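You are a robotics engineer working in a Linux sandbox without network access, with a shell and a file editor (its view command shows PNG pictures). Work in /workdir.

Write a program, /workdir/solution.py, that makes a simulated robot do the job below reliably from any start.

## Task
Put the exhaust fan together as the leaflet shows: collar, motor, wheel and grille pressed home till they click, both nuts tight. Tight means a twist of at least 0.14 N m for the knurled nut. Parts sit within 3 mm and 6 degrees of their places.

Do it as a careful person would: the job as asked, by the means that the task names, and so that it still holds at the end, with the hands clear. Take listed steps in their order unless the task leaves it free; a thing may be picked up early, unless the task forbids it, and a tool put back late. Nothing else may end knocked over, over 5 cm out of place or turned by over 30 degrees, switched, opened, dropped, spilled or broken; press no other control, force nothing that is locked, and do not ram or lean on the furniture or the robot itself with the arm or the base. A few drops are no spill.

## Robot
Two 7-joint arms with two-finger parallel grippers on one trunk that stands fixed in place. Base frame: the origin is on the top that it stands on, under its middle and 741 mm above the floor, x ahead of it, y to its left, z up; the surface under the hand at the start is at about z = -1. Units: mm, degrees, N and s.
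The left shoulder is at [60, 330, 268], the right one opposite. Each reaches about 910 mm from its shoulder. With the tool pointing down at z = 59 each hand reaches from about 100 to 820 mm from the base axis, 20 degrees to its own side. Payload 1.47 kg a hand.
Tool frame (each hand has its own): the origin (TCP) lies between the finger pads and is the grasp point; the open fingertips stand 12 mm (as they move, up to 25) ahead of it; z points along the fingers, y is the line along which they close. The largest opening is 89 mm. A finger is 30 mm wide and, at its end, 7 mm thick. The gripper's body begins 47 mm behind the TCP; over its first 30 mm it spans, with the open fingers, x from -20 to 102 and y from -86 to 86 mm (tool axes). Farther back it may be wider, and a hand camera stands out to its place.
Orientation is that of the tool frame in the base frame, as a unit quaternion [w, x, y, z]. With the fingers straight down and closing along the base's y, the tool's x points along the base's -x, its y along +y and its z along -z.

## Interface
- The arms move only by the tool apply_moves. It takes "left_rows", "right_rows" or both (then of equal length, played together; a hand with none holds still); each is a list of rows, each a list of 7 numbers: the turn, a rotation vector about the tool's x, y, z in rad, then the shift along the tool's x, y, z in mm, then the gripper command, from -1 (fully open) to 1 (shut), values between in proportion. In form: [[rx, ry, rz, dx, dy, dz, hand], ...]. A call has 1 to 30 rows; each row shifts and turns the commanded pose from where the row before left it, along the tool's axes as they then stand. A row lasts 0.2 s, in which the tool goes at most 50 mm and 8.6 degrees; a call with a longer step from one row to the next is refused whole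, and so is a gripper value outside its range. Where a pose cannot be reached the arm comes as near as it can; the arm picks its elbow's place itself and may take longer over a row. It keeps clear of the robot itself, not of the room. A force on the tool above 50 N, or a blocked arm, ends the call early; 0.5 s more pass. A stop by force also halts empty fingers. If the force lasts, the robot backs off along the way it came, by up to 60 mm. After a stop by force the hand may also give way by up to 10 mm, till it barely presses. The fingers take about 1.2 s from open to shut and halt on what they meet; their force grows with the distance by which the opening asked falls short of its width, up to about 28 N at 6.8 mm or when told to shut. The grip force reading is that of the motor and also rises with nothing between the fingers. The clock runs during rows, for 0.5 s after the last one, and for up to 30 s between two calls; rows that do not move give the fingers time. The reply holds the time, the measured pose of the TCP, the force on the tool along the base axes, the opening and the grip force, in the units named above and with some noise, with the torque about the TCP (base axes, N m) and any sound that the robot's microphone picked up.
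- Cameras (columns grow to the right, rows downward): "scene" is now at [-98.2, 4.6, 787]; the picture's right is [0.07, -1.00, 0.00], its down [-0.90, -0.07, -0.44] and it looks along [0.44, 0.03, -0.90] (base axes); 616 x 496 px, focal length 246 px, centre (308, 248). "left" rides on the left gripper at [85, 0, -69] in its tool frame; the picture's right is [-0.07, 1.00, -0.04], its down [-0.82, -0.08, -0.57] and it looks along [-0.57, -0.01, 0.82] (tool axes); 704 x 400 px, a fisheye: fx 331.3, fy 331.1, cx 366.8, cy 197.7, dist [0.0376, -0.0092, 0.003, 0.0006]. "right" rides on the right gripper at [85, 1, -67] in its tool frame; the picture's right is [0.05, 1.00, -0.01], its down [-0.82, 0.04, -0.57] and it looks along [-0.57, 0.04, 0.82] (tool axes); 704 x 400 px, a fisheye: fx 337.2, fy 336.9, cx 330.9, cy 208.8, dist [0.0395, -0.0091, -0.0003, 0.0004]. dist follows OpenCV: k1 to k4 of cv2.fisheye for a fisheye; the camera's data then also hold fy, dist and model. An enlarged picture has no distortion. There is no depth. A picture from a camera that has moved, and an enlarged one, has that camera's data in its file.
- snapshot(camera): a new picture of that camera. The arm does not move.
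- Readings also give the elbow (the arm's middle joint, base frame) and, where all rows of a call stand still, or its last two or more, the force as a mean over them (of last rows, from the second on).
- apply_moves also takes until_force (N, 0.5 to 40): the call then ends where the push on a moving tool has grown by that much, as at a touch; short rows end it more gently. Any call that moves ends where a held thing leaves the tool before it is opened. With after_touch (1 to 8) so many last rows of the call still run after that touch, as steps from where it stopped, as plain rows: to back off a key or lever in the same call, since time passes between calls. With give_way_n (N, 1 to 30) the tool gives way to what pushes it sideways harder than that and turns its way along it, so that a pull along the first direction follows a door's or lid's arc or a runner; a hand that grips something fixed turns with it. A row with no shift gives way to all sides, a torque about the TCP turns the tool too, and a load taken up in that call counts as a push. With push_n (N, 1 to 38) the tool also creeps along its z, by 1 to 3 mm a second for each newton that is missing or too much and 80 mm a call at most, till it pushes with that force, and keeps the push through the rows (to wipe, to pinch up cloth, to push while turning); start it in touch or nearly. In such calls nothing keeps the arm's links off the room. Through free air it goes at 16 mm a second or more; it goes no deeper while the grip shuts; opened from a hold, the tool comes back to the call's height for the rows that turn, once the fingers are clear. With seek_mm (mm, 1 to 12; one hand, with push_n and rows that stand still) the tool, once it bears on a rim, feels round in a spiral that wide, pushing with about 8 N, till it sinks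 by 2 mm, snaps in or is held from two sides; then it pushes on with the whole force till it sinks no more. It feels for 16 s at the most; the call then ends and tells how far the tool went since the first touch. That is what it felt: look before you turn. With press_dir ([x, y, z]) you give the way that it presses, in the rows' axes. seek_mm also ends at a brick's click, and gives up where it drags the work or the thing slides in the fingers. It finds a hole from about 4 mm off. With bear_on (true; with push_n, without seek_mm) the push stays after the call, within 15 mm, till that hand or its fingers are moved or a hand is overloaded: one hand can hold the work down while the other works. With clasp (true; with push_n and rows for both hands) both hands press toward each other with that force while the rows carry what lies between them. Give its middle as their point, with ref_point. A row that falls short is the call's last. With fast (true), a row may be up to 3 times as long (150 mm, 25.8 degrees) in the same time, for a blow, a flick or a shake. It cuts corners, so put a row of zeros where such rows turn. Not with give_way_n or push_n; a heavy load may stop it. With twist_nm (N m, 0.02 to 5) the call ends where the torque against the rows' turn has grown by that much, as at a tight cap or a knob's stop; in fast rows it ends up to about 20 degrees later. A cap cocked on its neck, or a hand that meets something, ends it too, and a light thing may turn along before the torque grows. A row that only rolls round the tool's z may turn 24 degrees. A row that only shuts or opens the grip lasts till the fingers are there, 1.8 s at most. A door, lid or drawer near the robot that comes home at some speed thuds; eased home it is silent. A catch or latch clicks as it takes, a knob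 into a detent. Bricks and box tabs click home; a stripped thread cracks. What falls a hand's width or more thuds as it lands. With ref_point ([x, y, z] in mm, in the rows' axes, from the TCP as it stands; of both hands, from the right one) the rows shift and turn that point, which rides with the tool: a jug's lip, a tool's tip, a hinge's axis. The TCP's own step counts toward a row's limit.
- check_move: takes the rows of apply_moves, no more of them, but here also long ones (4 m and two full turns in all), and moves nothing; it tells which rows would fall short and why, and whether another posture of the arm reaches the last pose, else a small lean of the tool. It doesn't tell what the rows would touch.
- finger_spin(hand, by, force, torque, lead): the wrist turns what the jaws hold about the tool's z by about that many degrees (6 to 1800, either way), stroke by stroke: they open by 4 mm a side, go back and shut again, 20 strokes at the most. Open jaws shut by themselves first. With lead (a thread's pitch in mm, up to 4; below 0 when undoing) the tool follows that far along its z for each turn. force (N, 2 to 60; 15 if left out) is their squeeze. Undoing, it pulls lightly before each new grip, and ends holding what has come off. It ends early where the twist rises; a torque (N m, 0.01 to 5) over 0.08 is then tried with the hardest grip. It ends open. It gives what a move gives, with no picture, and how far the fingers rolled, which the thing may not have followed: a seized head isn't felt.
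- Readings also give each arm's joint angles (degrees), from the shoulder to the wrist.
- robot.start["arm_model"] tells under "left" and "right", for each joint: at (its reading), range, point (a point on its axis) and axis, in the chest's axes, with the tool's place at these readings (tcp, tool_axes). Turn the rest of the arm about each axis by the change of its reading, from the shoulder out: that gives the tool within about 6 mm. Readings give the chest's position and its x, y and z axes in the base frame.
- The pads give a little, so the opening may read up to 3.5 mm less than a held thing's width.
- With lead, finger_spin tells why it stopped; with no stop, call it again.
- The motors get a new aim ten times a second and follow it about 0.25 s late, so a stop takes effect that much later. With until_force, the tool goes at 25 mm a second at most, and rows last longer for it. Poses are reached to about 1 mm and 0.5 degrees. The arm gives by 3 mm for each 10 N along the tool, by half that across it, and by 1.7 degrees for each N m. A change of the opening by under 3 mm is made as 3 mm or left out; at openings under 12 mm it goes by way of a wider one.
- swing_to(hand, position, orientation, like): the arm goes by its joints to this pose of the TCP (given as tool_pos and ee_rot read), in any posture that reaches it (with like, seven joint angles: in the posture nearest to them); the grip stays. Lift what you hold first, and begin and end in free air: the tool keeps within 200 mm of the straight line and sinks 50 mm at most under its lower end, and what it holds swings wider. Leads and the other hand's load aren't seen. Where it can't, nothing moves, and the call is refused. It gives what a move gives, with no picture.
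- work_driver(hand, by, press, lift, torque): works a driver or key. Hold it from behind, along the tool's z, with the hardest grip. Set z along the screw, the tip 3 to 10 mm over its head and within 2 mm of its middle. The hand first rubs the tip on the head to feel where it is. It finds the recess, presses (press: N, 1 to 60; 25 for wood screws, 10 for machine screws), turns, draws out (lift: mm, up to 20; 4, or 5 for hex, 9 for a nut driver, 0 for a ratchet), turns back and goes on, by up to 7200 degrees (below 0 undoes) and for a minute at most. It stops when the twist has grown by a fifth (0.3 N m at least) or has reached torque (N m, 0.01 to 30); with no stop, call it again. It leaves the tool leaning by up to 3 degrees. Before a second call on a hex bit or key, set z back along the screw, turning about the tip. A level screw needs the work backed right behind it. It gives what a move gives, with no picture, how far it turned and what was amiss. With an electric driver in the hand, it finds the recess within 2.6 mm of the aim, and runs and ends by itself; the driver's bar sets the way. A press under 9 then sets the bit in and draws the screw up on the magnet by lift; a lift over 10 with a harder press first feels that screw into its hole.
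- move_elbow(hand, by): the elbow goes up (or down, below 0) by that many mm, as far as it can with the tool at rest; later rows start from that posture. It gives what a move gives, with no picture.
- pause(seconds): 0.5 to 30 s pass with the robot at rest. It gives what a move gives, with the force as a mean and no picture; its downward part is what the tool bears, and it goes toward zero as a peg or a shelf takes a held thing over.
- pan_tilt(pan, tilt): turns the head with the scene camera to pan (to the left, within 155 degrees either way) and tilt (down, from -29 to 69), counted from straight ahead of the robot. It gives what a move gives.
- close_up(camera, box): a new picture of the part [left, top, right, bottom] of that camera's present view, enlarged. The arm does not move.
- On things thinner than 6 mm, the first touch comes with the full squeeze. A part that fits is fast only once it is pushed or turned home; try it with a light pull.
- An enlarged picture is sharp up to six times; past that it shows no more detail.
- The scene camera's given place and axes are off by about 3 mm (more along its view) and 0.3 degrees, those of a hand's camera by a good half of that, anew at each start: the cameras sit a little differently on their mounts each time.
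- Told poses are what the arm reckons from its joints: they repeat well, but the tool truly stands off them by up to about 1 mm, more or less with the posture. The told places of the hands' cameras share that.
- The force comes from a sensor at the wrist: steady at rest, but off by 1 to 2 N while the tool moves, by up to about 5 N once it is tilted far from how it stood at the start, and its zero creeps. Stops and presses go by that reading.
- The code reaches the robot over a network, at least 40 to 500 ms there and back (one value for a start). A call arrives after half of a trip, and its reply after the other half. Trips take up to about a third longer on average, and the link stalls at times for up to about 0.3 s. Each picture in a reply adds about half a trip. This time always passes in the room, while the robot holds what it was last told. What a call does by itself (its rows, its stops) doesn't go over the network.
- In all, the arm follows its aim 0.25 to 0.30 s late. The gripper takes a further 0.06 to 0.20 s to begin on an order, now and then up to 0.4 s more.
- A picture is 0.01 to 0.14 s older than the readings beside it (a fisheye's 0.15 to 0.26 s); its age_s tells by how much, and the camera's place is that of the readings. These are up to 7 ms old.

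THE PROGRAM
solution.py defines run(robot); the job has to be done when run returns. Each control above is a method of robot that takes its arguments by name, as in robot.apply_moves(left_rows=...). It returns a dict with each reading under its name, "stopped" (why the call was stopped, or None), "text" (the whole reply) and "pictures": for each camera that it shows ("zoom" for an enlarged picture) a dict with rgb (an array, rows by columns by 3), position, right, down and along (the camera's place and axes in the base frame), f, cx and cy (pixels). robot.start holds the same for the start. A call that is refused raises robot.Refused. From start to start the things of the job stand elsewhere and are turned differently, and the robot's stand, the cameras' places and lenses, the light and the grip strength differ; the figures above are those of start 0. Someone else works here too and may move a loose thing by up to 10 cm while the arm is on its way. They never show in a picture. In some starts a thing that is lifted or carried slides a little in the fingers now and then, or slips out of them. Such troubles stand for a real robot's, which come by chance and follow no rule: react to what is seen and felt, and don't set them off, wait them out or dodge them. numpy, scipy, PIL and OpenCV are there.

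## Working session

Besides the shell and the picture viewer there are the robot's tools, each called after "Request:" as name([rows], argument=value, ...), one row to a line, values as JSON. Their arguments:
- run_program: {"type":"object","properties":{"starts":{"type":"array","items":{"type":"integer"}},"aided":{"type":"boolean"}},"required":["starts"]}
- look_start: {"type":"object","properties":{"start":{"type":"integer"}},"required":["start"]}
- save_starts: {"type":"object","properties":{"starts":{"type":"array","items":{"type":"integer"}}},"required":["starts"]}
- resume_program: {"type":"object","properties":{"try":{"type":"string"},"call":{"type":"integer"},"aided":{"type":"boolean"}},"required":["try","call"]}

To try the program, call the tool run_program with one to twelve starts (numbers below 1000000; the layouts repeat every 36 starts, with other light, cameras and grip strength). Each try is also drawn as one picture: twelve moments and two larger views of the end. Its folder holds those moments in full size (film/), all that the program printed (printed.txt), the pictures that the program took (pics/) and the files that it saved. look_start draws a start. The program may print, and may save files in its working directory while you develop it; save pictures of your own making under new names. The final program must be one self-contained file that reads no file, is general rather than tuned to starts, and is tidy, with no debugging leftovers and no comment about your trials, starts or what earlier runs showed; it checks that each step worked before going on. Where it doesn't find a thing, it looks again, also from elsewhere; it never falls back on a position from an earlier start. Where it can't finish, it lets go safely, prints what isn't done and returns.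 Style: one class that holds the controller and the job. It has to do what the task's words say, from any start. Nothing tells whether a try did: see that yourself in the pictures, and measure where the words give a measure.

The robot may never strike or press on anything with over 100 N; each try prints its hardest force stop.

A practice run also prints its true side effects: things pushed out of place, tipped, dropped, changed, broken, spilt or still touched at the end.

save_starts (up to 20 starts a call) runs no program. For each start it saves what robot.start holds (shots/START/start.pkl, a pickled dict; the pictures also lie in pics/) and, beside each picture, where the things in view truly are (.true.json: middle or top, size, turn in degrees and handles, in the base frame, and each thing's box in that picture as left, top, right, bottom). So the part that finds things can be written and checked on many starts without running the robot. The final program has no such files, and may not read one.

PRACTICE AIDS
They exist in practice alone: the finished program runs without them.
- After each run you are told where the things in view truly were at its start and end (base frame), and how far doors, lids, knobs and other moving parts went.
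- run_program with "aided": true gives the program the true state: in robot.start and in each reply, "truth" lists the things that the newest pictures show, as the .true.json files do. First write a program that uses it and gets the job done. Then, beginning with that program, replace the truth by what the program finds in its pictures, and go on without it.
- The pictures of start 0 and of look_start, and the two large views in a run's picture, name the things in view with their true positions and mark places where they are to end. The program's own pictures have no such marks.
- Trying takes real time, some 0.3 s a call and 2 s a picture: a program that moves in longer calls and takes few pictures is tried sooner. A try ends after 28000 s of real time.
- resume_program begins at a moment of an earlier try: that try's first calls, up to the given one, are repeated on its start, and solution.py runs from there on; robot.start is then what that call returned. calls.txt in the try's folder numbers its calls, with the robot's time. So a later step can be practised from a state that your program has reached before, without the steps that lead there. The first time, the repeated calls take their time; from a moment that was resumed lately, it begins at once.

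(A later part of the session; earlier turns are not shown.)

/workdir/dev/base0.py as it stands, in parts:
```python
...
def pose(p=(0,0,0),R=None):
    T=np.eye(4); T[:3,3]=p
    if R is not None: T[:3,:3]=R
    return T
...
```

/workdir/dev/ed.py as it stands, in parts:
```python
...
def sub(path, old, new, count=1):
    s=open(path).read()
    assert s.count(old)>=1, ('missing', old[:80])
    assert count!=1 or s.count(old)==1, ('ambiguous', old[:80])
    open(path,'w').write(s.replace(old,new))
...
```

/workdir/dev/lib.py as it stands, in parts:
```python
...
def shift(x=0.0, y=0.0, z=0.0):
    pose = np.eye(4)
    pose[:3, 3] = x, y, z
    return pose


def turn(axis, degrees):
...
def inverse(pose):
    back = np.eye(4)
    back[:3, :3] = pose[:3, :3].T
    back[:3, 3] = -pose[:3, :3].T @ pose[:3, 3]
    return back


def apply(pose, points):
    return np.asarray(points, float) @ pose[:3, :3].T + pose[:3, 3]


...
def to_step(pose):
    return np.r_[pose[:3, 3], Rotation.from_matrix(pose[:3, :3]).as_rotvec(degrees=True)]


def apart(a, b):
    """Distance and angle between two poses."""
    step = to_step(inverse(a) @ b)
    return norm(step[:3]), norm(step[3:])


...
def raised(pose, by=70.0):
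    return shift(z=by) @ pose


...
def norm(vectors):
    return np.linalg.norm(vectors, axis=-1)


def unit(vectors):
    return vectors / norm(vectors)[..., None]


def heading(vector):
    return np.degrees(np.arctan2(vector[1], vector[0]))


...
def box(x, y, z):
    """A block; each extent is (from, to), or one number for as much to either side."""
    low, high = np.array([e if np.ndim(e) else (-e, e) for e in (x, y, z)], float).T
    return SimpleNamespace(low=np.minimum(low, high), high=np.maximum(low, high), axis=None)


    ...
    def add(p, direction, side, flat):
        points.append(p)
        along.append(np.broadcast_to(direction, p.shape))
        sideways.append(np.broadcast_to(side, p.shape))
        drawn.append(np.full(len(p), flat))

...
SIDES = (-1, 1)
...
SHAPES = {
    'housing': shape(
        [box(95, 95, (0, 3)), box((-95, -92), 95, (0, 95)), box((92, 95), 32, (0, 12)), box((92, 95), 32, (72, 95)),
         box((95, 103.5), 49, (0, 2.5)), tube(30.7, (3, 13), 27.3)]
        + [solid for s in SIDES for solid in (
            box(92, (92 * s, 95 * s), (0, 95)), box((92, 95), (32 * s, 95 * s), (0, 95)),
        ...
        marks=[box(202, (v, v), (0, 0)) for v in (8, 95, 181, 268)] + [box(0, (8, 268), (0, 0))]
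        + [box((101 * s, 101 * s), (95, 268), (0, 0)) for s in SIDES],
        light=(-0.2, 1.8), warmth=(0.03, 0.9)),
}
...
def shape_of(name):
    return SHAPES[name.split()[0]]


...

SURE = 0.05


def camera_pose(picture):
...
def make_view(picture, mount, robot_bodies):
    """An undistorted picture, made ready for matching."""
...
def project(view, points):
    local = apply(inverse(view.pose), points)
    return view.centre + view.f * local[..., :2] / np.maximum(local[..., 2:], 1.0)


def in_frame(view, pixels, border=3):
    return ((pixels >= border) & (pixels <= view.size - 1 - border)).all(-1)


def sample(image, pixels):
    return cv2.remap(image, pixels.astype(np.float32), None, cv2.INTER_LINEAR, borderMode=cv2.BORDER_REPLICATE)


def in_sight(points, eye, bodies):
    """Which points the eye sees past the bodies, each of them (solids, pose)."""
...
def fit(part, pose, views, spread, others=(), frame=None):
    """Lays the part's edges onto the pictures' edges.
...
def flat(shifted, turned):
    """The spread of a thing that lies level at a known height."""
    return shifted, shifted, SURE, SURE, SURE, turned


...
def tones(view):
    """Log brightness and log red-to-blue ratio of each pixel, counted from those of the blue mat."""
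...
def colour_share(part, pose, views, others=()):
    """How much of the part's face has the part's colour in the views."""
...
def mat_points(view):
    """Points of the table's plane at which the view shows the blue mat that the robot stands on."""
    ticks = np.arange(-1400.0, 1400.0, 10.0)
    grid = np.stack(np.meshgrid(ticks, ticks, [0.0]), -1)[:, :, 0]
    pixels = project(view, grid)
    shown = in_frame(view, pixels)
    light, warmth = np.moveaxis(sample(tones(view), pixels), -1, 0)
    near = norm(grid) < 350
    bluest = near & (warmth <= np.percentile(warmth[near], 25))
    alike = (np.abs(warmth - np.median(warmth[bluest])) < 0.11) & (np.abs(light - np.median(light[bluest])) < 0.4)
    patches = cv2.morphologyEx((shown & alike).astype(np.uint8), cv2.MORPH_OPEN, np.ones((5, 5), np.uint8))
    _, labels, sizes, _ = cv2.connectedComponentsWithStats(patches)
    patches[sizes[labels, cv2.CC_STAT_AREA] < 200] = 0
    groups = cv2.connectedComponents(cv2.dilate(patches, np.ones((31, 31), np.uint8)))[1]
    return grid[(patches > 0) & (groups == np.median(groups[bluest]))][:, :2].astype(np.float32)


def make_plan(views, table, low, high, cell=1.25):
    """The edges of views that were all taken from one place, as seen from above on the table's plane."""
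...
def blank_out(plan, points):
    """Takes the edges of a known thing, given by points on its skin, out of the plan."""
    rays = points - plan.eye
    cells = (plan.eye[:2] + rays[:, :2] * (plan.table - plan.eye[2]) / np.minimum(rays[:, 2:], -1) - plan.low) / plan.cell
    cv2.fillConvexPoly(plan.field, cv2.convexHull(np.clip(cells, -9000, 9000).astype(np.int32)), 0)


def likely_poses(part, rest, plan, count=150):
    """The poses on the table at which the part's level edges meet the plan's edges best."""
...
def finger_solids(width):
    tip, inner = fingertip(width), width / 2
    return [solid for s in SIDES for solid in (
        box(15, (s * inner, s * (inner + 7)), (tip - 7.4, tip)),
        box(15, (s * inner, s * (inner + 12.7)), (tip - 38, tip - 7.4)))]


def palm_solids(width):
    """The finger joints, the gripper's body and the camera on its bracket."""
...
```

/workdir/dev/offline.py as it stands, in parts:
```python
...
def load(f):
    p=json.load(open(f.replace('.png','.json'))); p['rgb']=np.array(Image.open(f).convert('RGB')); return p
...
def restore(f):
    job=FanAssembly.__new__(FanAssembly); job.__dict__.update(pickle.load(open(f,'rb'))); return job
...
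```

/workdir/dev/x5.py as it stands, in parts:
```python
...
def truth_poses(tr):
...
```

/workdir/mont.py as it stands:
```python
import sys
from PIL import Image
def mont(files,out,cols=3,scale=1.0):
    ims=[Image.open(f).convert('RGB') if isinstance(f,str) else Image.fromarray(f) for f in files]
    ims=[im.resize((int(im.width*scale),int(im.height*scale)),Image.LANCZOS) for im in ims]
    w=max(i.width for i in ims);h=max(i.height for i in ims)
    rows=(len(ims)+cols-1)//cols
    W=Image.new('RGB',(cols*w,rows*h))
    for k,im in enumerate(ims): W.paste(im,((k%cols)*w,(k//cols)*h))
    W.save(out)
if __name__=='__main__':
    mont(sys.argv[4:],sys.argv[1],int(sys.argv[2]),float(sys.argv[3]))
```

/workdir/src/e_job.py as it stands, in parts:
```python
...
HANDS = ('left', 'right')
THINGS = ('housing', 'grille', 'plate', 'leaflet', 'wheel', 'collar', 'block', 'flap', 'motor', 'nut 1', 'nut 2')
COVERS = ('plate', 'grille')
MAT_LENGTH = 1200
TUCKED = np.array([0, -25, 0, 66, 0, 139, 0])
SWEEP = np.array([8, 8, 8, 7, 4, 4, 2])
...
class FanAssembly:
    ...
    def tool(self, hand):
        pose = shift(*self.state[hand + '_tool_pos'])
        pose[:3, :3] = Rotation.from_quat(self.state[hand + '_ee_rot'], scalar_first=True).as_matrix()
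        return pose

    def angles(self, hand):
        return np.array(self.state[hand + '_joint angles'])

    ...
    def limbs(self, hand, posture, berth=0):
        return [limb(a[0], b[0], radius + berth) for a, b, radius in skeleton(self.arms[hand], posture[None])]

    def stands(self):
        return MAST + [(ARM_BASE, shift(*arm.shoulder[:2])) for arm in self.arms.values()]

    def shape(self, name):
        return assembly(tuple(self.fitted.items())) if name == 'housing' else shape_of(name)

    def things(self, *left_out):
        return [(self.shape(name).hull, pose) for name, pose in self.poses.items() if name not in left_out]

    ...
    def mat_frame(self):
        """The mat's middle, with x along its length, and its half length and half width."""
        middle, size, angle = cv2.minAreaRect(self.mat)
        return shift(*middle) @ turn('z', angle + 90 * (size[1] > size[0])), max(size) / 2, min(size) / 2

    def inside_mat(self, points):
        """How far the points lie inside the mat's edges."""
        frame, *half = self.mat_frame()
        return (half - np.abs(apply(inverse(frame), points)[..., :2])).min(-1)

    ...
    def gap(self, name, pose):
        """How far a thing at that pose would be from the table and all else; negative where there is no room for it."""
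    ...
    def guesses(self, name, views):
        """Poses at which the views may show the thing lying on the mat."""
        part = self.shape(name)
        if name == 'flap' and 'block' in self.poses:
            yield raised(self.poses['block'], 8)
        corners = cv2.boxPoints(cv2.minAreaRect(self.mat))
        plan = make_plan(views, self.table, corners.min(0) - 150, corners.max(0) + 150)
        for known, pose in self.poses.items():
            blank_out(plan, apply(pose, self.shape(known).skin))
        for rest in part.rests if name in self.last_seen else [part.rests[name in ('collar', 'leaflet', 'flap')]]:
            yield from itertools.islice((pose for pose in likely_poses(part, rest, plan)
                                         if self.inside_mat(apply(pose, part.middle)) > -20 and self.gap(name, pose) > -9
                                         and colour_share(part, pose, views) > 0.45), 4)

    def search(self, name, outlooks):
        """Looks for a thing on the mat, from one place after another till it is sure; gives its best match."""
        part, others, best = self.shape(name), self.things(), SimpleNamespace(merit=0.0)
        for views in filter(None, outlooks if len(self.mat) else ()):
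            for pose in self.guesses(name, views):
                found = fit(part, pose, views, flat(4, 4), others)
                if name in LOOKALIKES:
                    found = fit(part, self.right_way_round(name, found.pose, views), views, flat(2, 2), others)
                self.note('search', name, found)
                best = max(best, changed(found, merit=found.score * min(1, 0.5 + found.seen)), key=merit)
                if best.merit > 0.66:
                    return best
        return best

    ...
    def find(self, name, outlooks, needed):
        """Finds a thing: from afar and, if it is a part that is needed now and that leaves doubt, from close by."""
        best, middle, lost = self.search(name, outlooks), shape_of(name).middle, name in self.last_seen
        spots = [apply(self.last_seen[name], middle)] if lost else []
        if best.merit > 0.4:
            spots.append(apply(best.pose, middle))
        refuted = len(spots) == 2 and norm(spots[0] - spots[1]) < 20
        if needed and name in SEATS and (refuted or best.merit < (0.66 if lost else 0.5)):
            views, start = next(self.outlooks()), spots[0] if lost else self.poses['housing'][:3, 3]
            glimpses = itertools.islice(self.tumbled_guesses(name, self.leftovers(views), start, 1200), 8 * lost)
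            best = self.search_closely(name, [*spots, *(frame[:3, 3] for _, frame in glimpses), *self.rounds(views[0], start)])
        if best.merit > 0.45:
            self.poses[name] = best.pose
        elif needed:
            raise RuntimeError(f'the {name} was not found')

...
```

```bash
cd /workdir && cat > dev/first.py <<'EOF'
from dev.offline import *
import os,re
def runs():
    R={}
    for d in sorted(glob.glob('/workdir/runs/0*_start*')):
        k=int(os.path.basename(d)[:3]); n=int(d.split('start')[-1])
        if k>=28 and os.path.exists(f'/workdir/shots/{n}') and glob.glob(d+'/state_*_collar_0.pkl'): R[n]=d
    return R
def truth_all(n):
    seen={}
    for c in ('scene','left','right'):
        f=f'/workdir/shots/{n}/pics/000_{c}.true.json'
        if os.path.exists(f):
            for t in list(json.load(open(f)).values())[1]: seen[t['name'],tuple(t['centre'])]=t
    return list(seen.values())
def first(n,d):
    job=restore(sorted(glob.glob(d+'/state_*_collar_0.pkl'))[0])
    bodies=job.stands()
    for h in HANDS:
        bodies+=job.limbs(h,job.angles(h)); bodies.append((finger_solids(89)+palm_solids(89),job.tool(h)))
    groups=[]
    for f in sorted(glob.glob(d+'/pics/*_scene.png'))[1:3]:
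        k=int(os.path.basename(f)[:3])
        if k>30: break
        job.mat=cv2.convexHull(np.r_[job.mat,mat_points(make_view(load(f),np.eye(4),[]))])[:,0]
        groups.append([make_view(load(f'{d}/pics/{k+i:03d}_zoom.png'),np.eye(4),bodies) for i in range(1,7)])
    tr=truth_all(n)
    return job,groups,(truth_poses(tr)[0] if any(t['name'] in TN for t in tr) else {})
EOF
cat > dev/t18.py <<'EOF'
from dev.first import *
for n,d in sorted(runs().items()):
    if sys.argv[1:] and str(n) not in sys.argv: continue
    job,groups,P=first(n,d)
    if 'leaflet' not in P: print(n,'no truth'); continue
    T=P['leaflet']; part=SHAPES['leaflet']; views=groups[0]
    job.poses={k:P[k] for k in ('housing','grille','plate') if k in P}
    T5=raised(T,-5-P['housing'][2,3]) if 'housing' in P else T
    a=fit(part,T5,views,flat(4,4),job.things()); b=fit(part,T,views,(4,4,3,1,SURE,3),job.things())
    vals=[]
    pts=apply(T,np.stack(np.meshgrid(np.arange(-190,191,20),np.arange(15,290,20),[0.5]),-1).reshape(-1,3))
    for v in views:
        s=pts[in_frame(v,project(v,pts))]; s=s[in_sight(s,v.pose[:3,3],v.robot)]
        if len(s): vals.append(sample(tones(v),project(v,s)[None])[0])
    vals=np.concatenate(vals)
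    F=job.mat_frame()[0]
    print(n,T[:3,3].round(),'yaw',round(heading(T[:3,0])),'in mat',(inverse(F)@T)[:2,3].round(),round(heading((inverse(F)@T)[:3,0])),f'{a.score:.2f}/{a.seen:.2f} {b.score:.2f}',to_step(inverse(T)@b.pose).round(0),np.percentile(vals[:,0],[15,50]).round(2),np.percentile(vals[:,1],[50]).round(2))
EOF
python3 -m dev.t18
```

```text
14 no truth
36 [575.  28.  -4.] yaw -86 in mat [ -89. -206.] 178 0.65/0.87 0.78 [ 2.  9.  4.  0.  1. -0.] [0.19 0.52] [0.34]
37 [570.  32.   0.] yaw -81 in mat [ -14. -199.] -177 0.62/0.78 0.82 [ 5.  8.  4. -0. -1.  0.] [0.2  0.56] [0.37]
38 [508. -20.  -1.] yaw -89 in mat [ -50. -175.] 179 0.72/0.67 0.83 [ 5.  5. -0.  0.  1. -0.] [0.05 0.49] [0.29]
39 [511. 237.   1.] yaw -87 in mat [  73. -182.] 178 0.64/1.00 0.80 [-3.  5.  7. -0.  0.  0.] [0.15 0.57] [0.34]
40 [588.  48.  -2.] yaw -85 in mat [ -58. -217.] 180 0.75/0.87 0.79 [ 1.  3. -4.  0.  2.  0.] [0.35 0.77] [0.41]
41 [554. -10.  -6.] yaw -93 in mat [   8. -215.] -178 0.76/0.63 0.81 [ 4.  3.  6. -0.  1. -0.] [0.26 0.64] [0.29]
42 [ 517. -148.   -5.] yaw -81 in mat [ -30. -210.] -178 0.79/0.84 0.80 [-3.  3.  3.  0.  1. -0.] [0.13 0.54] [0.26]
43 [ 559. -175.   -6.] yaw -174 in mat [   4. -227.] -178 0.57/1.00 0.77 [-4. 10.  6. -1. -0. -0.] [0.27 0.62] [0.31]
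44 [570. 190.   0.] yaw -94 in mat [  27. -207.] -178 0.71/0.70 0.78 [ 8.  1.  3. -0. -0. -0.] [0.09 0.48] [0.31]
45 [ 534. -202.   -7.] yaw -177 in mat [ -34. -186.] 180 0.71/1.00 0.78 [-2.  9.  0. -0.  0.  0.] [0.22 0.58] [0.3]
46 [588.  12.  -2.] yaw -96 in mat [  48. -214.] 179 0.62/0.74 0.81 [ 3.  7.  5. -0.  1. -0.] [0.3  0.67] [0.27]
47 [555. -45.  -2.] yaw -87 in mat [ -40. -205.] -177 0.80/0.65 0.82 [-1.  1.  1.  0.  2.  0.] [0.34 0.72] [0.3]
48 [ 479. -268.    0.] yaw 174 in mat [-13. 206.] -2 0.55/1.00 0.74 [-2. 11.  3. -1. -0. -0.] [0.28 0.62] [0.26]
49 [580. -48.  -8.] yaw -87 in mat [  -1. -225.] -180 0.77/0.70 0.79 [-2.  3.  5.  0.  1. -0.] [0.16 0.58] [0.38]
50 no truth
51 [560. 112.  -2.] yaw -87 in mat [   1. -205.] 178 0.64/0.73 0.81 [ 4.  7.  8. -0. -1.  0.] [0.38 0.79] [0.27]
52 [575. 179.  -1.] yaw -92 in mat [ -11. -212.] 179 0.73/0.71 0.83 [-3.  4.  0.  0. -1. -0.] [0.29 0.72] [0.3]
53 [562.  92.  -5.] yaw -97 in mat [   4. -215.] 180 0.60/0.65 0.80 [ 3. 11. -1. -0.  2. -0.] [-0.02  0.44] [0.27]
54 [559. -22.  -4.] yaw -93 in mat [  17. -217.] -180 0.80/0.74 0.82 [ 5. -1.  3. -0.  1. -0.] [-0.08  0.32] [0.32]
55 [554. 240.   0.] yaw -87 in mat [  -5. -220.] 180 0.68/0.95 0.84 [-6.  3.  4. -0. -1.  0.] [0.22 0.61] [0.32]
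56 [585. -76.  -2.] yaw -89 in mat [ 134. -330.] -179 0.87/0.29 0.91 [-3.  2.  1. -0. -1.  0.] [0.31 0.65] [0.36]
57 [ 527. -106.    2.] yaw -83 in mat [ -11. -214.] -180 0.54/0.79 0.82 [-2.  6. -4. -0. -1.  0.] [0.38 0.76] [0.27]
58 [ 513. -281.   -2.] yaw 173 in mat [ -5. 222.] 0 0.64/1.00 0.76 [-1.  4.  4. -0.  0.  0.] [0.16 0.5 ] [0.35]
59 [570. -75.  -3.] yaw -85 in mat [   5. -217.] -180 0.70/0.68 0.85 [ 5.  6. -1. -0. -1.  0.] [0.01 0.47] [0.31]
60 [591. -27.  -4.] yaw -84 in mat [  -3. -221.] 180 0.70/0.71 0.78 [-2.  5.  2. -0. -1.  0.] [0.18 0.6 ] [0.2]
61 [561. -58.  -2.] yaw -87 in mat [  -6. -200.] 180 0.71/0.65 0.83 [ 3.  4.  2.  0.  1. -0.] [0.29 0.74] [0.24]
62 [572. -39.  -3.] yaw -86 in mat [  -0. -219.] 180 0.67/0.59 0.82 [ 2.  7.  0. -0. -1.  0.] [0.28 0.67] [0.29]
63 [595.  70.  -2.] yaw -90 in mat [   5. -210.] -180 0.57/0.63 0.81 [ 1. 10.  2. -0.  2.  0.] [0.13 0.63] [0.29]
64 [574. -31.  -5.] yaw -94 in mat [  -5. -222.] 179 0.78/0.72 0.82 [-5.  3. -2.  0. -0.  1.] [0.14 0.47] [0.3]
65 [ 569. -227.   -2.] yaw -177 in mat [   1. -259.] 180 0.58/1.00 0.80 [-1. 10.  4. -1. -0. -0.] [0.21 0.58] [0.32]
66 [597.  84.  -7.] yaw -93 in mat [  -2. -216.] -180 0.71/0.66 0.83 [ 0. 10. -2. -0.  1. -0.] [0.11 0.48] [0.33]
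67 [ 538. -248.   -6.] yaw 177 in mat [-10. 276.] 0 0.77/1.00 0.77 [-0.  7. -4. -0. -0. -0.] [0.12 0.44] [0.31]
68 [552.  91.  -1.] yaw -97 in mat [ -28. -196.] 178 0.64/0.73 0.82 [-0.  7.  2. -0.  1. -1.] [0.02 0.43] [0.29]
69 [559. 171.  -4.] yaw -89 in mat [  -1. -222.] 180 0.65/0.63 0.81 [-2.  7.  0.  0.  1. -0.] [-0.07  0.38] [0.31]
70 [ 446. -272.   -6.] yaw 175 in mat [ -0. 215.] 0 0.61/1.00 0.78 [-3. 11.  5. -0. -0. -0.] [0.2 0.6] [0.3]
71 [ 538. -264.   -3.] yaw 180 in mat [  23. -214.] 180 0.69/1.00 0.77 [ 3.  4. -1. -0. -0. -0.] [-0.02  0.38] [0.31]
86 no truth
```

```bash
cd /workdir && cat > dev/t18.py <<'EOF'
from dev.first import *
for n,d in sorted(runs().items()):
    if sys.argv[1:] and str(n) not in sys.argv: continue
    job,groups,P=first(n,d)
    if 'leaflet' not in P: continue
    T=P['leaflet']; part=SHAPES['leaflet']; views=groups[0]
    job.poses={k:P[k] for k in ('housing','grille','plate') if k in P}
    corners = cv2.boxPoints(cv2.minAreaRect(job.mat))
    plan = make_plan(views, job.table, corners.min(0) - 150, corners.max(0) + 150)
    for known, pose in job.poses.items(): blank_out(plan, apply(pose, job.shape(known).skin))
    L=likely_poses(part,part.rests[1],plan)
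    out=[];k=0
    for i,p in enumerate(L):
        ok=(job.inside_mat(apply(p,part.middle))>-20, job.gap('leaflet',p)>-9, colour_share(part,p,views)>0.45)
        s=to_step(inverse(T@turn('x',-60))@p@turn('x',-60))
        if abs(s[1])<30 and abs(s[5])<6 and abs(s[0])<150: out.append((i,k,''.join(str(int(o)) for o in ok),*s[[0,1,5]].round().astype(int).tolist()))
        k+=all(ok)
        if len(out)>2: break
    print(n,out)
EOF
python3 -m dev.t18
```

```text
36 [(0, 0, '111', -3, 11, 1), (8, 8, '111', 112, 9, -2)]
37 [(1, 1, '111', 0, 13, -1)]
38 [(0, 0, '111', 4, 11, 1)]
39 [(0, 0, '111', -13, 6, 2), (4, 2, '111', -132, 6, 2)]
40 [(0, 0, '111', -19, 7, 0), (1, 1, '111', 37, 9, 0), (9, 2, '111', -103, 7, 0)]
41 [(0, 0, '111', 3, 1, 1)]
42 [(0, 0, '111', 23, 1, -1), (1, 1, '111', -13, 0, -1), (7, 3, '111', 65, 2, -1)]
43 [(6, 1, '111', -10, 6, 1), (10, 3, '111', -67, 5, 1), (12, 4, '111', 46, 7, 1)]
44 [(0, 0, '111', 2, 6, -1), (5, 1, '111', -96, 7, -1)]
45 [(0, 0, '111', -5, 8, 0), (1, 1, '111', -110, 7, 0), (2, 2, '111', 86, 10, 0)]
46 [(0, 0, '111', -2, 11, 1)]
47 [(0, 0, '111', -10, 0, 2), (1, 1, '111', 33, 4, 2), (3, 3, '111', -108, -2, 2)]
48 [(8, 3, '111', -9, 11, -1), (11, 5, '111', 47, 10, -1), (23, 16, '111', 117, 10, -1)]
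49 [(0, 0, '111', -2, -3, -1)]
51 [(0, 0, '111', 0, 6, -1)]
52 [(0, 0, '111', -7, 8, 0), (1, 1, '111', 77, 4, 0)]
53 [(15, 11, '111', -8, 16, -1)]
54 [(0, 0, '111', 5, -5, 1)]
55 [(0, 0, '111', -8, 9, -1)]
56 [(5, 4, '011', -7, -3, 1)]
57 [(3, 2, '111', -13, 13, 1), (5, 4, '111', 30, 15, 1), (17, 8, '111', -69, 13, 1)]
58 [(9, 1, '111', -5, 1, 0), (10, 2, '111', -47, 3, 0), (13, 3, '111', 59, 2, 0)]
59 [(0, 0, '111', 3, 9, 0), (1, 1, '111', 66, 11, 0)]
60 [(3, 3, '111', -4, 4, -1), (15, 10, '111', 102, 7, -1)]
61 [(0, 0, '111', -2, 4, -1)]
62 [(2, 1, '111', 0, 11, 1), (9, 4, '111', -64, 9, 1), (14, 7, '111', 84, 12, 1)]
63 [(0, 0, '111', -1, 14, 2)]
64 [(0, 0, '111', -5, 2, 2)]
65 [(9, 5, '111', -5, 8, 0), (12, 7, '111', -124, 7, 0)]
66 [(2, 2, '111', 4, 8, 1), (11, 10, '111', 126, 8, -2)]
67 [(10, 5, '111', -7, 8, 0), (24, 13, '111', -133, 9, 0)]
68 [(1, 1, '111', 3, 9, -1), (3, 3, '111', -33, 12, -1), (7, 6, '111', 66, 10, -1)]
69 [(0, 0, '111', -3, 11, 1)]
70 [(4, 4, '111', -29, 8, -2), (9, 8, '111', 20, 6, -2), (12, 9, '111', 83, 4, -2)]
71 [(2, 0, '111', -2, 4, 0)]
```

```bash
cd /workdir && cat > dev/t18.py <<'EOF'
from dev.first import *
SHAPES['leaflet'].light=(0.15,1.8)
for n,d in sorted(runs().items()):
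    if sys.argv[1:] and str(n) not in sys.argv: continue
    job,groups,P=first(n,d)
    if 'leaflet' not in P: continue
    T=P['leaflet']; part=SHAPES['leaflet']; views=groups[0]
    job.poses={k:P[k] for k in ('housing','grille','plate') if k in P}
    corners = cv2.boxPoints(cv2.minAreaRect(job.mat))
    plan = make_plan(views, job.table, corners.min(0) - 150, corners.max(0) + 150)
    for known, pose in job.poses.items(): blank_out(plan, apply(pose, job.shape(known).skin))
    L=[p for p in likely_poses(part,part.rests[1],plan) if job.inside_mat(apply(p,part.middle))>-20 and job.gap('leaflet',p)>-9 and colour_share(part,p,views)>0.45]
    out=[];t=time.time()
    for i,p in enumerate(L[:14]):
        f=fit(part,p,views,(16,5,3,1,SURE,2),job.things(),shift(*apply(p,part.middle))@turn('z',heading(p[:3,0])))
        ok=apart(f.pose,T)[0]<20
        out.append(f'{"*" if ok else ""}{f.score*min(1,.5+f.seen):.2f}'.replace('0.','.'))
    print(n,len(L),*out,round(time.time()-t,1))
EOF
python3 -m dev.t18; python3 mont.py v/a.png 2 0.8 runs/031_start56/pics/013_scene.png runs/031_start56/pics/000_scene.png
```

```text
36 27 *.72 .22 .27 .50 .57 .38 .25 *.45 .50 .26 .46 .40 .29 .43 0.8
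37 37 .30 *.77 .21 .45 .45 .22 .21 .29 .40 .17 .23 .21 .24 .24 0.8
38 30 *.78 .41 *.29 .24 .21 .25 .38 .37 .29 .20 .38 .24 .57 .24 0.6
39 26 *.79 .45 *.49 .29 .27 .40 .36 .30 .24 .24 .25 .32 .22 .21 1.0
40 57 *.72 *.76 .55 .46 .57 .46 .04 .48 .24 .27 *.43 .43 .43 .16 0.8
41 43 *.80 .36 .38 .25 .03 .10 .00 .04 .10 .36 .47 .39 .32 .19 0.7
42 37 *.82 *.82 .46 .43 .54 .16 .27 .29 .34 .35 .38 .28 .27 .39 0.9
43 18 *.76 .54 *.55 .50 .48 .42 .26 .24 .40 .28 .40 .33 .32 .36 1.1
44 40 *.80 .52 .14 *.41 .33 .03 .32 .23 .39 .38 .31 .16 .01 .24 0.8
45 26 *.78 .57 .53 .44 .45 .43 .48 .53 .43 .49 .24 .26 .25 .24 1.2
46 36 *.76 .19 .44 .42 .03 *.49 .04 .38 .40 .05 .25 .37 .25 .35 0.8
47 51 *.81 *.81 .10 .58 .07 .02 *.39 .29 .31 .24 .27 .44 .25 .34 0.8
48 23 *.74 .50 .49 .42 .47 .41 .51 .17 .16 .57 .42 .22 .17 .23 1.1
49 38 *.78 *.44 .44 .37 .07 .07 .04 .08 .24 .41 .22 .37 .61 .35 0.8
51 39 *.78 .10 .15 *.45 .19 .36 .28 .35 .23 .26 .39 .26 .34 .35 0.8
52 36 *.80 .55 *.52 .33 .05 .12 .36 .33 .15 .33 .33 .56 .19 .28 1.0
53 31 .31 .39 .37 *.77 .36 .35 .32 .32 .19 .29 .19 .06 .37 .22 0.8
54 27 *.80 .05 .06 .43 .05 .26 .25 .35 .22 .31 .25 .19 .29 .36 0.8
55 37 *.82 .03 *.59 .09 .38 .36 .09 .13 .01 .33 .29 .12 .33 .29 0.9
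56 10 .06 .17 .21 *.31 .12 .11 .05 .05 .08 .14 0.5
57 39 *.79 *.79 .02 .47 .41 .40 .10 .17 .35 .29 .40 .46 .34 .29 0.9
58 25 *.76 *.75 .51 .51 .42 .95 .49 .39 .28 .35 .72 .42 .43 .37 1.1
59 32 *.81 .45 .03 .14 .37 .40 .36 .39 .39 .32 .26 .34 .25 .22 0.7
60 31 .25 .50 .18 *.78 .28 .27 .47 .15 .39 .22 .32 .40 *.38 .49 0.8
61 25 *.77 .26 *.41 .13 .33 .25 .35 .35 .38 .18 .33 .34 .11 .11 0.7
62 41 .01 *.79 .07 .52 .05 .49 .24 .33 .24 .20 .22 .43 .16 .40 0.7
63 27 *.80 .06 .28 *.18 .20 .06 .21 .27 .25 .15 .14 .36 .35 .33 0.8
64 37 *.78 *.40 .21 .09 .35 .36 .25 .05 .07 .30 .07 .07 .63 .38 0.8
65 11 .28 .33 .43 *.79 .45 .52 .36 .19 .30 .21 .20 1.1
66 28 *.81 .04 .57 .22 .48 .48 .35 .24 .28 .26 .16 .14 .34 .56 0.9
67 5 *.77 .27 .26 .27 .52 0.5
68 33 *.79 *.79 .55 .56 .34 *.29 .36 .36 .33 .33 .33 .24 .37 .26 0.9
69 22 *.78 *.48 .33 .17 .31 .30 .26 .13 .23 .18 .31 .33 .31 .22 0.9
70 21 *.79 *.79 .62 .42 .41 .28 .43 .42 .23 .86 .20 .11 .27 .22 1.0
71 14 *.77 .34 .34 .24 .41 .44 .25 .30 .26 .35 .23 .17 .20 .19 1.4
```

View /workdir/v/a.png

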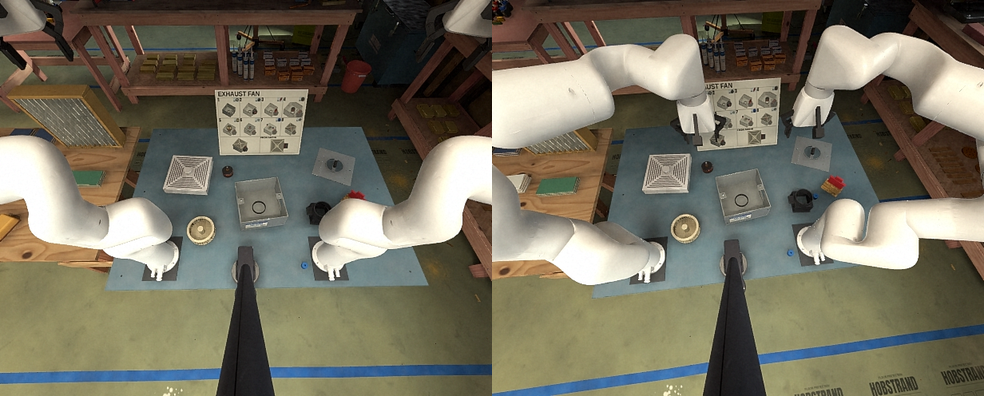

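```bash
cd /workdir && cat > dev/t19.py <<'EOF'
from dev.first import *
out=[];ims=[]
for n,d in sorted(runs().items()):
    f=sorted(glob.glob(d+'/pics/*_scene.png'))[1]
    v=make_view(load(f),np.eye(4),[]); m=mat_points(v); r=cv2.minAreaRect(m)
    out.append(f'{n}:{max(r[1]):.0f}x{min(r[1]):.0f}')
    if str(n) in sys.argv:
        im=v.rgb.copy()
        for u,w in project(v,np.c_[m,0*m[:,0]]).round().astype(int): im[w,u]=(255,0,0)
        Image.fromarray(im).save(f'v/m{n}.png'); ims.append(f'v/m{n}.png')
print(*out)
if ims: os.system('python3 mont.py v/a.png 3 0.6 '+' '.join(ims))
EOF
python3 -m dev.t19 56 36 39 40 65 67
```

```text
14:1210x550 36:1114x845 37:1220x851 38:1209x841 39:1218x846 40:1083x839 41:1207x840 42:1198x831 43:1223x838 44:1211x840 45:1206x832 46:1220x847 47:1190x820 48:1219x843 49:1196x836 50:1200x550 51:1215x849 52:1205x835 53:1217x844 54:1198x831 55:1209x840 56:940x630 57:1196x840 58:1202x838 59:1213x844 60:1208x841 61:1208x841 62:1205x837 63:1210x850 64:1199x835 65:1209x754 66:1208x842 67:1194x718 68:1220x848 69:1204x833 70:1210x838 71:1190x820 86:1210x550
```

View /workdir/v/a.png

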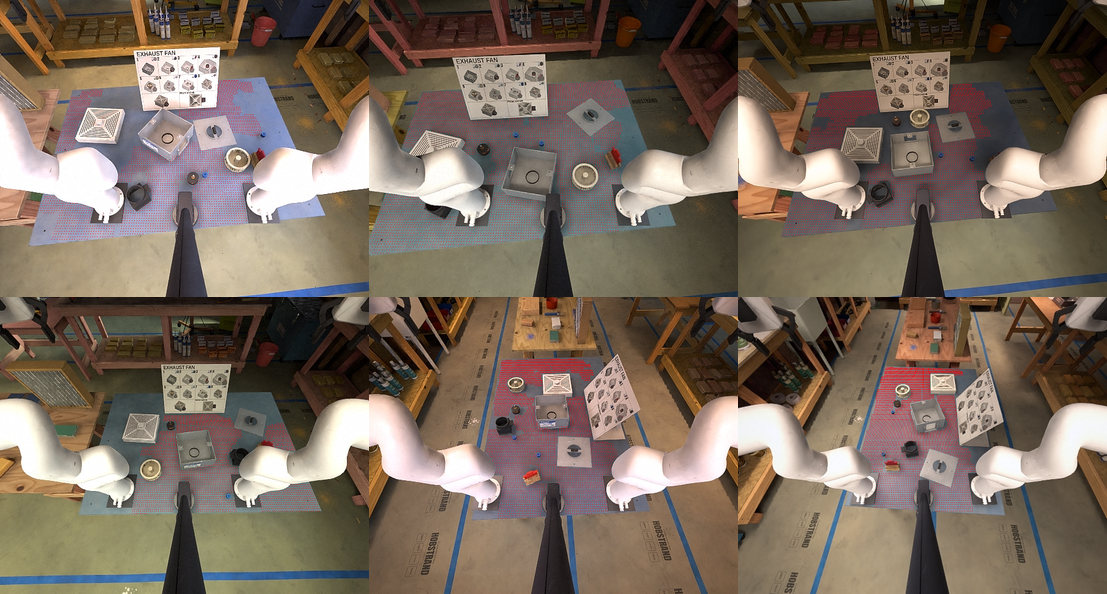

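```bash
cd /workdir && cat dev/ed.py && python3 - <<'EOF'
from dev.ed import *
sub(V,'''    alike = (np.abs(warmth - np.median(warmth[bluest])) < 0.11) & (np.abs(light - np.median(light[bluest])) < 0.4)
    patches = cv2.morphologyEx((shown & alike).astype(np.uint8), cv2.MORPH_OPEN, np.ones((5, 5), np.uint8))
    _, labels, sizes, _ = cv2.connectedComponentsWithStats(patches)
    patches[sizes[labels, cv2.CC_STAT_AREA] < 200] = 0
    groups = cv2.connectedComponents(cv2.dilate(patches, np.ones((31, 31), np.uint8)))[1]
    return grid[(patches > 0) & (groups == np.median(groups[bluest]))][:, :2].astype(np.float32)
''','''    unlike = np.maximum(np.abs(warmth - np.median(warmth[bluest])), np.abs(light - np.median(light[bluest])) / 3.6)
    found = []
    for tolerance in (0.11, 0.14, 0.17, 0.2):
        patches = cv2.morphologyEx((shown & (unlike < tolerance)).astype(np.uint8), cv2.MORPH_OPEN, np.ones((5, 5), np.uint8))
        _, labels, sizes, _ = cv2.connectedComponentsWithStats(patches)
        patches[sizes[labels, cv2.CC_STAT_AREA] < 200] = 0
        groups = cv2.connectedComponents(cv2.dilate(patches, np.ones((31, 31), np.uint8)))[1]
        points = grid[(patches > 0) & (groups == np.median(groups[bluest]))][:, :2].astype(np.float32)
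        if len(found) and (np.sort(cv2.minAreaRect(points)[1]) > np.add((MAT_WIDTH, MAT_LENGTH), 30)).any():
            break
        found = points
    return found
''')
sub(V,"SURE = 0.05\n","SURE = 0.05\nMAT_LENGTH, MAT_WIDTH = 1200, 840\n")
sub(J,"MAT_LENGTH = 1200\n","")
EOF
python3 -m dev.t19 56 36 39 40 65 67
cat > dev/t20.py <<'EOF'
from dev.first import *
out=[]
for n in sorted(int(os.path.basename(d)) for d in glob.glob('shots/*')):
    st=pickle.load(open(f'/workdir/shots/{n}/start.pkl','rb'))
    m=mat_points(make_view(st['pictures']['scene'],np.eye(4),[]))
    r=cv2.minAreaRect(m) if len(m) else (0,(0,0))
    out.append(f'{n}:{max(r[1]):.0f}x{min(r[1]):.0f}')
print(*out)
EOF
python3 -m dev.t20
```

```text
import re
def sub(path, old, new, count=1):
    s=open(path).read()
    assert s.count(old)>=1, ('missing', old[:80])
    assert count!=1 or s.count(old)==1, ('ambiguous', old[:80])
    open(path,'w').write(s.replace(old,new))
def method(name, text, path='/workdir/src/e_job.py'):
    """replace a method / function by name (text may hold several or none)"""
    s=open(path).read()
    m=re.search(r'^( *)def '+name+r'\(', s, re.M); assert m, name
    ind=m.group(1); rest=s[m.end():]
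    e=re.search(r'\n\n+(?= {0,%d}\S)'%len(ind), rest)
    end=m.end()+(e.start() if e else len(rest.rstrip('\n')))
    text=text.strip('\n')
    if not text: s=s[:m.start()]+s[m.end()+e.end():]
    else: s=s[:m.start()]+text+s[end:]
    open(path,'w').write(s)
J='/workdir/src/e_job.py'; V='/workdir/src/c_vision.py'; A='/workdir/src/d_arm.py'; B='/workdir/src/b_parts.py'; G='/workdir/src/a_geometry.py'
14:1220x550 36:1220x850 37:1228x855 38:1214x847 39:1226x855 40:1214x846 41:1207x842 42:1204x837 43:1227x848 44:1215x845 45:1211x839 46:1225x854 47:1200x840 48:1224x849 49:1205x842 50:1230x560 51:1223x853 52:1210x845 53:1223x858 54:1208x840 55:1216x848 56:1212x841 57:1217x847 58:1208x847 59:1219x851 60:1213x846 61:1214x846 62:1212x844 63:1210x850 64:1205x841 65:1220x839 66:1215x846 67:1204x846 68:1226x854 69:1209x842 70:1214x854 71:1201x832 86:1230x560
0:1215x849 1:1213x844 2:1219x853 3:1212x842 4:1225x852 5:1224x855 6:1213x845 7:1214x840 8:1207x842 9:1212x837 10:1222x850 11:1210x840 12:1212x826 13:1279x722 14:1293x690 15:1212x841 16:1210x840 17:1207x842 18:1208x840 19:1220x868 20:1210x838 21:1214x838 22:0x0 23:1216x844 24:1216x849 25:1212x845 26:1203x835 27:1190x840 28:1229x856 29:1220x844 30:1223x839 31:1220x852 32:1217x848 33:1219x849 34:1209x839 35:1180x820 36:1221x851 37:1229x853 38:1213x848 39:1228x853 40:1212x843 41:1211x845 42:1203x837 43:1229x844 44:1215x845 45:1213x838 46:1223x852 47:1200x830 48:1222x839 49:1209x835 50:1225x791 51:1221x857 52:1211x844 53:1223x851 54:1205x835 55:1215x847 56:1200x620 57:1213x846 58:1213x840 59:1218x845 60:1214x845 61:1213x845 62:1212x839 63:1210x850 64:1204x840 65:1221x840 66:1211x845 67:1206x823 68:1224x853 69:1211x846 70:1212x841 71:1200x830 86:1256x692 94:1201x838 122:1222x852 130:1218x850
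```

```bash
cd /workdir && python3 - <<'EOF'
from dev.ed import *
sub(B,"""        + [box((101 * s, 101 * s), (95, 268), (0, 0)) for s in SIDES],
        light=(-0.2, 1.8), warmth=(0.03, 0.9)),""","""        + [box((101 * s, 101 * s), (95, 268), (0, 0)) for s in SIDES],
        light=(0.15, 1.8), warmth=(0.03, 0.9)),""")
sub(J,'''            yield from itertools.islice((pose for pose in likely_poses(part, rest, plan)
                                         if self.inside_mat(apply(pose, part.middle)) > -20 and self.gap(name, pose) > -9
                                         and colour_share(part, pose, views) > 0.45), 4)
''','''            poses = (pose for pose in likely_poses(part, rest, plan) if self.inside_mat(apply(pose, part.middle)) > -20
                     and self.gap(name, pose) > -9 and colour_share(part, pose, views) > 0.45)
            if name == 'leaflet':
                yield from (pose for pose in poses if unit(plan.eye - pose[:3, 3]) @ pose[:3, 2] > 0.3)
            yield from itertools.islice(poses, 4)
''')
sub(J,'''        for views in filter(None, outlooks if len(self.mat) else ()):
            for pose in self.guesses(name, views):
                found = fit(part, pose, views, flat(4, 4), others)
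''','''        spread = (16, 5, 3, 1, SURE, 2) if name == 'leaflet' else flat(4, 4)
        for views in filter(None, outlooks if len(self.mat) else ()):
            for pose in self.guesses(name, views):
                found = fit(part, pose, views, spread, others, shift(*apply(pose, part.middle)) @ turn('z', heading(pose[:3, 0])))
''')
sub(J,"        if best.merit > 0.45:\n            self.poses[name] = best.pose","        if best.merit > (0.62 if name == 'leaflet' else 0.45):\n            self.poses[name] = best.pose")
EOF
cat > dev/t18.py <<'EOF'
from dev.first import *
for n,d in sorted(runs().items()):
    if sys.argv[1:] and str(n) not in sys.argv: continue
    job,groups,P=first(n,d)
    if n in (14,50,86): P=truth_poses(list(json.load(open(f'/workdir/shots/{n}/pics/000_scene.true.json')).values())[1])[0]
    job.poses={}; t=time.time(); out=[]
    for name in sorted(THINGS,key=lambda k:k=='collar'):
        b=job.search(name,groups)
        if b.merit>(0.62 if name=='leaflet' else .45):
            job.poses[name]=b.pose
            e=min([norm(apply(b.pose,shape_of(name).middle)-apply(P[k],shape_of(k).middle)) for k in P if k[:3]==name[:3]],default=-1)
            if e>15 or b.merit<.6 or name=='leaflet': out.append(f'{name} {b.merit:.2f} e{e:.0f}')
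        else: out.append(f'{name} MISS')
    print(n,'; '.join(out),round(time.time()-t))
EOF
python3 -m dev.t18
```

```text
Still running in the background as job /tmp/bash_jobs.1000/428b54901082 (pid 9594).
```

```bash
cat /tmp/bash_jobs.1000/428b54901082/stdout; top -bn1 | head -12
```

```text
top - 07:43:47 up  7:37,  0 users,  load average: 1.28, 1.22, 1.09
Tasks: 83 total, 2 running, 81 sleep, 0 d-sleep, 0 stopped, 0 zombie
%Cpu(s): 75.6 us,  0.0 sy,  0.0 ni, 22.0 id,  2.4 wa,  0.0 hi,  0.0 si,  0.0 st 
MiB Mem :   3984.7 total,   3087.0 free,    735.6 used,    407.2 buff/cache     
MiB Swap:      0.0 total,      0.0 free,      0.0 used.   3249.2 avail Mem 

  PID USER      PR  NI    VIRT    RES    SHR S  %CPU  %MEM     TIME+ COMMAND
 9598 agent     20   0  945552 474720  60132 R 158.9  11.6  11:03.53 python3.13
    1 root      10 -10   67176  14436  10140 S   0.0   0.4   1:52.26 process_a+
    2 root      20   0       0      0      0 S   0.0   0.0   0:00.01 kthreadd
    3 root      20   0       0      0      0 S   0.0   0.0   0:00.00 pool_work+
    4 root       0 -20       0      0      0 I   0.0   0.0   0:00.00 kworker/R+
```

```bash
cat /tmp/bash_jobs.1000/428b54901082/stdout /tmp/bash_jobs.1000/428b54901082/stderr; cd /workdir; grep -n "TROUBLE\|== state\|PLAN" runs/033_start69/log.txt | cut -c1-120
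```

```text
14 leaflet 0.84 e-1 16
36 leaflet 0.73 e10; block MISS; flap MISS 15
37 leaflet 0.76 e10 13
38 leaflet 0.80 e6; wheel MISS 12
39 leaflet 0.79 e8; collar MISS 15
40 leaflet 0.70 e6; block MISS; flap MISS 14
41 leaflet 0.79 e8; block 0.59 e9 15
42 leaflet 0.82 e4; block MISS; flap MISS 16
43 leaflet 0.76 e12 15
44 leaflet 0.80 e9; wheel MISS 15
45 leaflet 0.78 e10 15
46 leaflet 0.76 e9 15
47 leaflet 0.80 e3; wheel MISS; block MISS; flap MISS 16
48 leaflet 0.74 e10 19
49 leaflet 0.78 e6; block MISS; flap MISS 16
50 leaflet 0.83 e-1 16
51 leaflet 0.78 e9; wheel MISS; block 0.57 e7; nut 2 MISS 14
52 leaflet 0.79 e5 13
53 leaflet 0.78 e11 16
54 leaflet 0.80 e6; block MISS; flap MISS; nut 2 MISS 15
55 leaflet 0.82 e7; collar MISS 15
56 leaflet 0.70 e4; block MISS; flap MISS; nut 2 MISS 16
57 leaflet 0.80 e8; block MISS; flap MISS; nut 2 MISS 18
58 leaflet 0.76 e5 17
59 leaflet 0.81 e8; block MISS; flap MISS 17
60 leaflet 0.78 e6 17
61 leaflet 0.78 e4; block MISS; flap MISS 16
62 leaflet 0.81 e7; block MISS; flap MISS 16
63 leaflet 0.80 e9; wheel MISS 16
64 leaflet 0.78 e7; block MISS; flap MISS 16
65 leaflet 0.79 e10; block 0.55 e2 15
66 leaflet 0.81 e11; collar 0.66 e25 17
67 leaflet 0.77 e9 16
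68 leaflet 0.79 e7; nut 2 MISS; collar MISS 18
69 leaflet 0.79 e7; wheel MISS 14
70 leaflet 0.77 e12; block 0.58 e4 16
71 leaflet 0.77 e5 14
86 leaflet 0.82 e-1 18
7:== state 8 collar_0
26:   PLAN collar right 77.8 (33, np.int64(0)) 6.1 True
46:   PLAN collar right 7.6 (19, np.int64(0)) 0.5 False
81:== state 82 flap_0
84:   PLAN flap right 31.6 (23, np.int64(0)) 6.4 False
115:== state 127 motor_0
118:   PLAN motor right 8 (8, np.int64(0)) 1.2 False
154:== state 177 wheel_0
157:   PLAN wheel left 24 (4, np.int64(0)) 2.1 False
193:== state 227 plate_0
195:   TROUBLE the plate lay where no hand could get at it
197:== state 234 plate_1
208:   TROUBLE the plate lay where no hand could get at it
211:== state 259 plate_2
222:   TROUBLE the plate lay where no hand could get at it
225:== state 275 plate_3
234:   TROUBLE the plate lay where no hand could get at it
237:== state 289 plate_4
240:   PLAN plate right 13.4 (6, np.int64(0)) 0.5 False
263:== state 322 nut 1_0
266:   PLAN nut 1 left 23 (12, np.int64(4)) 2.6 False
306:== state 375 nut 2_0
308:   PLAN nut 2 right 23 (34, np.int64(8)) 6.2 False
370:== state 447 grille_0
373:   PLAN grille left 36 (3, np.int64(0)) 0.6 False
```

```bash
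cd /workdir; sed -n 190,245p runs/033_start69/log.txt | cut -c1-170; ls runs/033_start69/pics | grep -E "^2[2-9][0-9]_.*png" | tr '\n' ' '
```

```text
   measure housing 0.70/0.79 [274.52 209.56  -5.5 ] d [-0.27  0.01 -0.01 -0.01  0.01 -0.01] o038_housing.jpg
   measure wheel 0.80/0.94 [274.38 209.68  32.61] d [-0.14 -0.27  0.17 -0.02  0.03 -0.01] o039_wheel.jpg
   REL wheel -0.1 [-0.12 -0.01  0.11 -0.01  0.04  0.  ]
== state 227 plate_0
228 401.6 swing l [379.4,446.8,559.8] q[-20,-9,0,68,0,120,0] dq0 w0.0/21.1  
   TROUBLE the plate lay where no hand could get at it
   cpu 92
== state 234 plate_1
   search plate 0.84/1.00 [ 481.22 -228.     -5.5 ] d  
247 415.1 swing r [542.0,-319.0,335.1] q[-7,1,8,98,0,81,31] dq8 w0.0/19.5  
250 418.1 swing r [541.8,-208.3,334.5] q[0,4,14,95,-1,82,45] dq14 w0.0/20.1  
   search plate 0.85/1.00 [ 475.34 -228.41   -5.72] d  
253 426.0 swing r [503.6,-202.4,225.2] q[22,11,1,103,-12,82,-29] dq1 w0.0/20.0  
254 427.2 swing r [480.1,-219.7,108.4] q[21,17,1,115,-16,69,-29] dq1 w0.0/20.4  
255 428.1 apply r [480.3,-219.8,108.6] F[0.08,-0.03,-0.11] T[-0.01,-0.01,0.01] w0.0/20.2  
256 433.5 apply r [480.8,-218.9,45.2] F[-0.1,0.1,0.1] T[-0.01,-0.03,0.03] w0.0/20.2 {'until_force': 3} stopped in row 23 (right hand): TOUCH
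257 436.0 apply r [480.6,-183.7,43.0] F[0.1,-0.1,-0.1] T[0.0,0.0,0.02] w0.0/20.4 {'until_force': 15} 
258 438.5 apply r [480.2,-184.5,133.9] F[0.2,0.0,-0.2] T[-0.02,0.02,0.0] w0.0/20.2  
   TROUBLE the plate lay where no hand could get at it
   cpu 99
259 442.2 apply r [480.7,-184.3,203.7] F[0.1,0.0,-0.3] T[-0.02,0.0,0.01] w0.0/20.5 {'until_force': 15} 
== state 259 plate_2
260 443.6 swing r [481.1,-184.8,254.5] q[23,11,4,98,-14,92,-31] dq0 w0.0/20.0  
261 445.6 swing r [378.8,-446.7,561.1] q[-19,-8,-1,68,0,121,0] dq1 w0.0/20.4  
262 446.5 swing r [378.8,-446.8,560.3] q[-19,-9,-1,68,0,121,0] dq1 w0.0/20.3  
   search plate 0.84/1.00 [ 482.22 -202.22   -5.5 ] d  
269 454.7 swing l [602.7,176.5,378.3] q[15,20,1,66,0,94,71] dq1 w0.0/20.9  
270 457.0 swing l [482.0,-202.3,111.1] q[52,50,-1,63,1,68,141] dq1 w0.0/21.2  
271 457.9 apply l [482.5,-202.1,111.4] F[0.51,-0.01,-0.01] T[0.0,0.08,0.02] w0.0/21.5  
272 463.8 apply l [482.0,-202.1,41.7] F[0.4,-0.1,0.4] T[-0.02,0.04,0.02] w0.0/21.2 {'until_force': 3} stopped in row 26 (left hand): TOUCH
273 466.3 apply l [482.1,-168.0,41.5] F[0.3,-2.0,2.9] T[0.01,0.07,0.01] w0.0/21.9 {'until_force': 15} 
274 468.9 apply l [482.1,-167.3,129.2] F[0.3,0.0,0.0] T[0.01,0.05,0.02] w0.0/21.0  
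   TROUBLE the plate lay where no hand could get at it
   cpu 104
275 472.6 apply l [482.0,-166.9,199.6] F[0.3,-0.1,-0.2] T[0.01,0.04,0.01] w0.0/21.6 {'until_force': 15} 
== state 275 plate_3
276 475.7 swing l [575.2,192.6,412.0] q[19,15,-6,67,2,98,69] dq5 w0.0/21.0  
277 478.0 swing l [379.1,445.7,560.0] q[-19,-9,-1,68,0,120,1] dq1 w0.0/21.2  
   search plate 0.84/1.00 [ 482.34 -172.48   -5.5 ] d  
284 487.3 swing l [482.5,-171.2,111.1] q[50,44,0,74,0,63,80] dq0 w0.0/21.1  
285 489.1 apply l [482.5,-172.4,111.3] F[0.25,-0.43,-0.18] T[0.09,0.02,0.02] w0.0/20.8  
286 494.9 apply l [482.7,-173.1,41.7] F[0.8,0.0,0.2] T[0.01,0.12,0.02] w0.0/21.9 {'until_force': 3} stopped in row 26 (left hand): TOUCH
287 497.5 apply l [482.6,-138.1,41.7] F[1.1,-1.8,3.2] T[-0.04,0.07,0.03] w0.0/20.8 {'until_force': 15} 
288 500.0 apply l [482.3,-138.2,129.6] F[0.4,0.2,-0.4] T[-0.02,0.07,0.02] w0.0/21.2  
   TROUBLE the plate lay where no hand could get at it
   cpu 108
289 503.7 apply l [482.3,-137.8,199.0] F[0.3,0.2,-0.2] T[-0.01,0.05,0.02] w0.0/20.8 {'until_force': 15} 
== state 289 plate_4
290 506.3 swing l [379.1,446.0,560.1] q[-19,-8,-1,68,0,121,0] dq1 w0.0/21.0  
   search plate 0.84/1.00 [ 481.74 -140.75   -5.5 ] d  
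   PLAN plate right 13.4 (6, np.int64(0)) 0.5 False
297 512.6 swing r [515.9,-160.5,238.3] q[19,3,1,112,0,66,6] dq2 w0.0/19.8  
298 514.2 swing r [481.0,-140.4,98.8] q[21,9,4,129,-1,42,10] dq3 w0.0/19.2  
299 515.7 apply r [481.5,-140.4,99.2] F[-0.04,-0.2,-0.22] T[0.02,-0.01,0.03] w26.9/0.0  
   measure plate 0.78/0.96 [ 477.28 -141.51   -5.53] d [ 0.38  4.5  -0.03  0.01  0.02 -0.08] o040_plate.jpg
302 521.0 apply r [477.5,-141.8,28.9] F[0.0,-0.1,0.0] T[-0.01,0.0,0.03] w26.9/0.1 {'until_force': 6} 
221_zoom.png 230_zoom.png 232_zoom.png 235_zoom.png 242_zoom.png 244_zoom.png 248_zoom.png 260_zoom.png 262_zoom.png 264_zoom.png 265_zoom.png 266_zoom.png 267_zoom.png 268_zoom.png 269_zoom.png 270_zoom.png 272_zoom.png 273_zoom.png 274_zoom.png 275_zoom.png 276_zoom.png 277_zoom.png 278_zoom.png 279_zoom.png 280_zoom.png 281_zoom.png 282_zoom.png 285_zoom.png 288_zoom.png 
```

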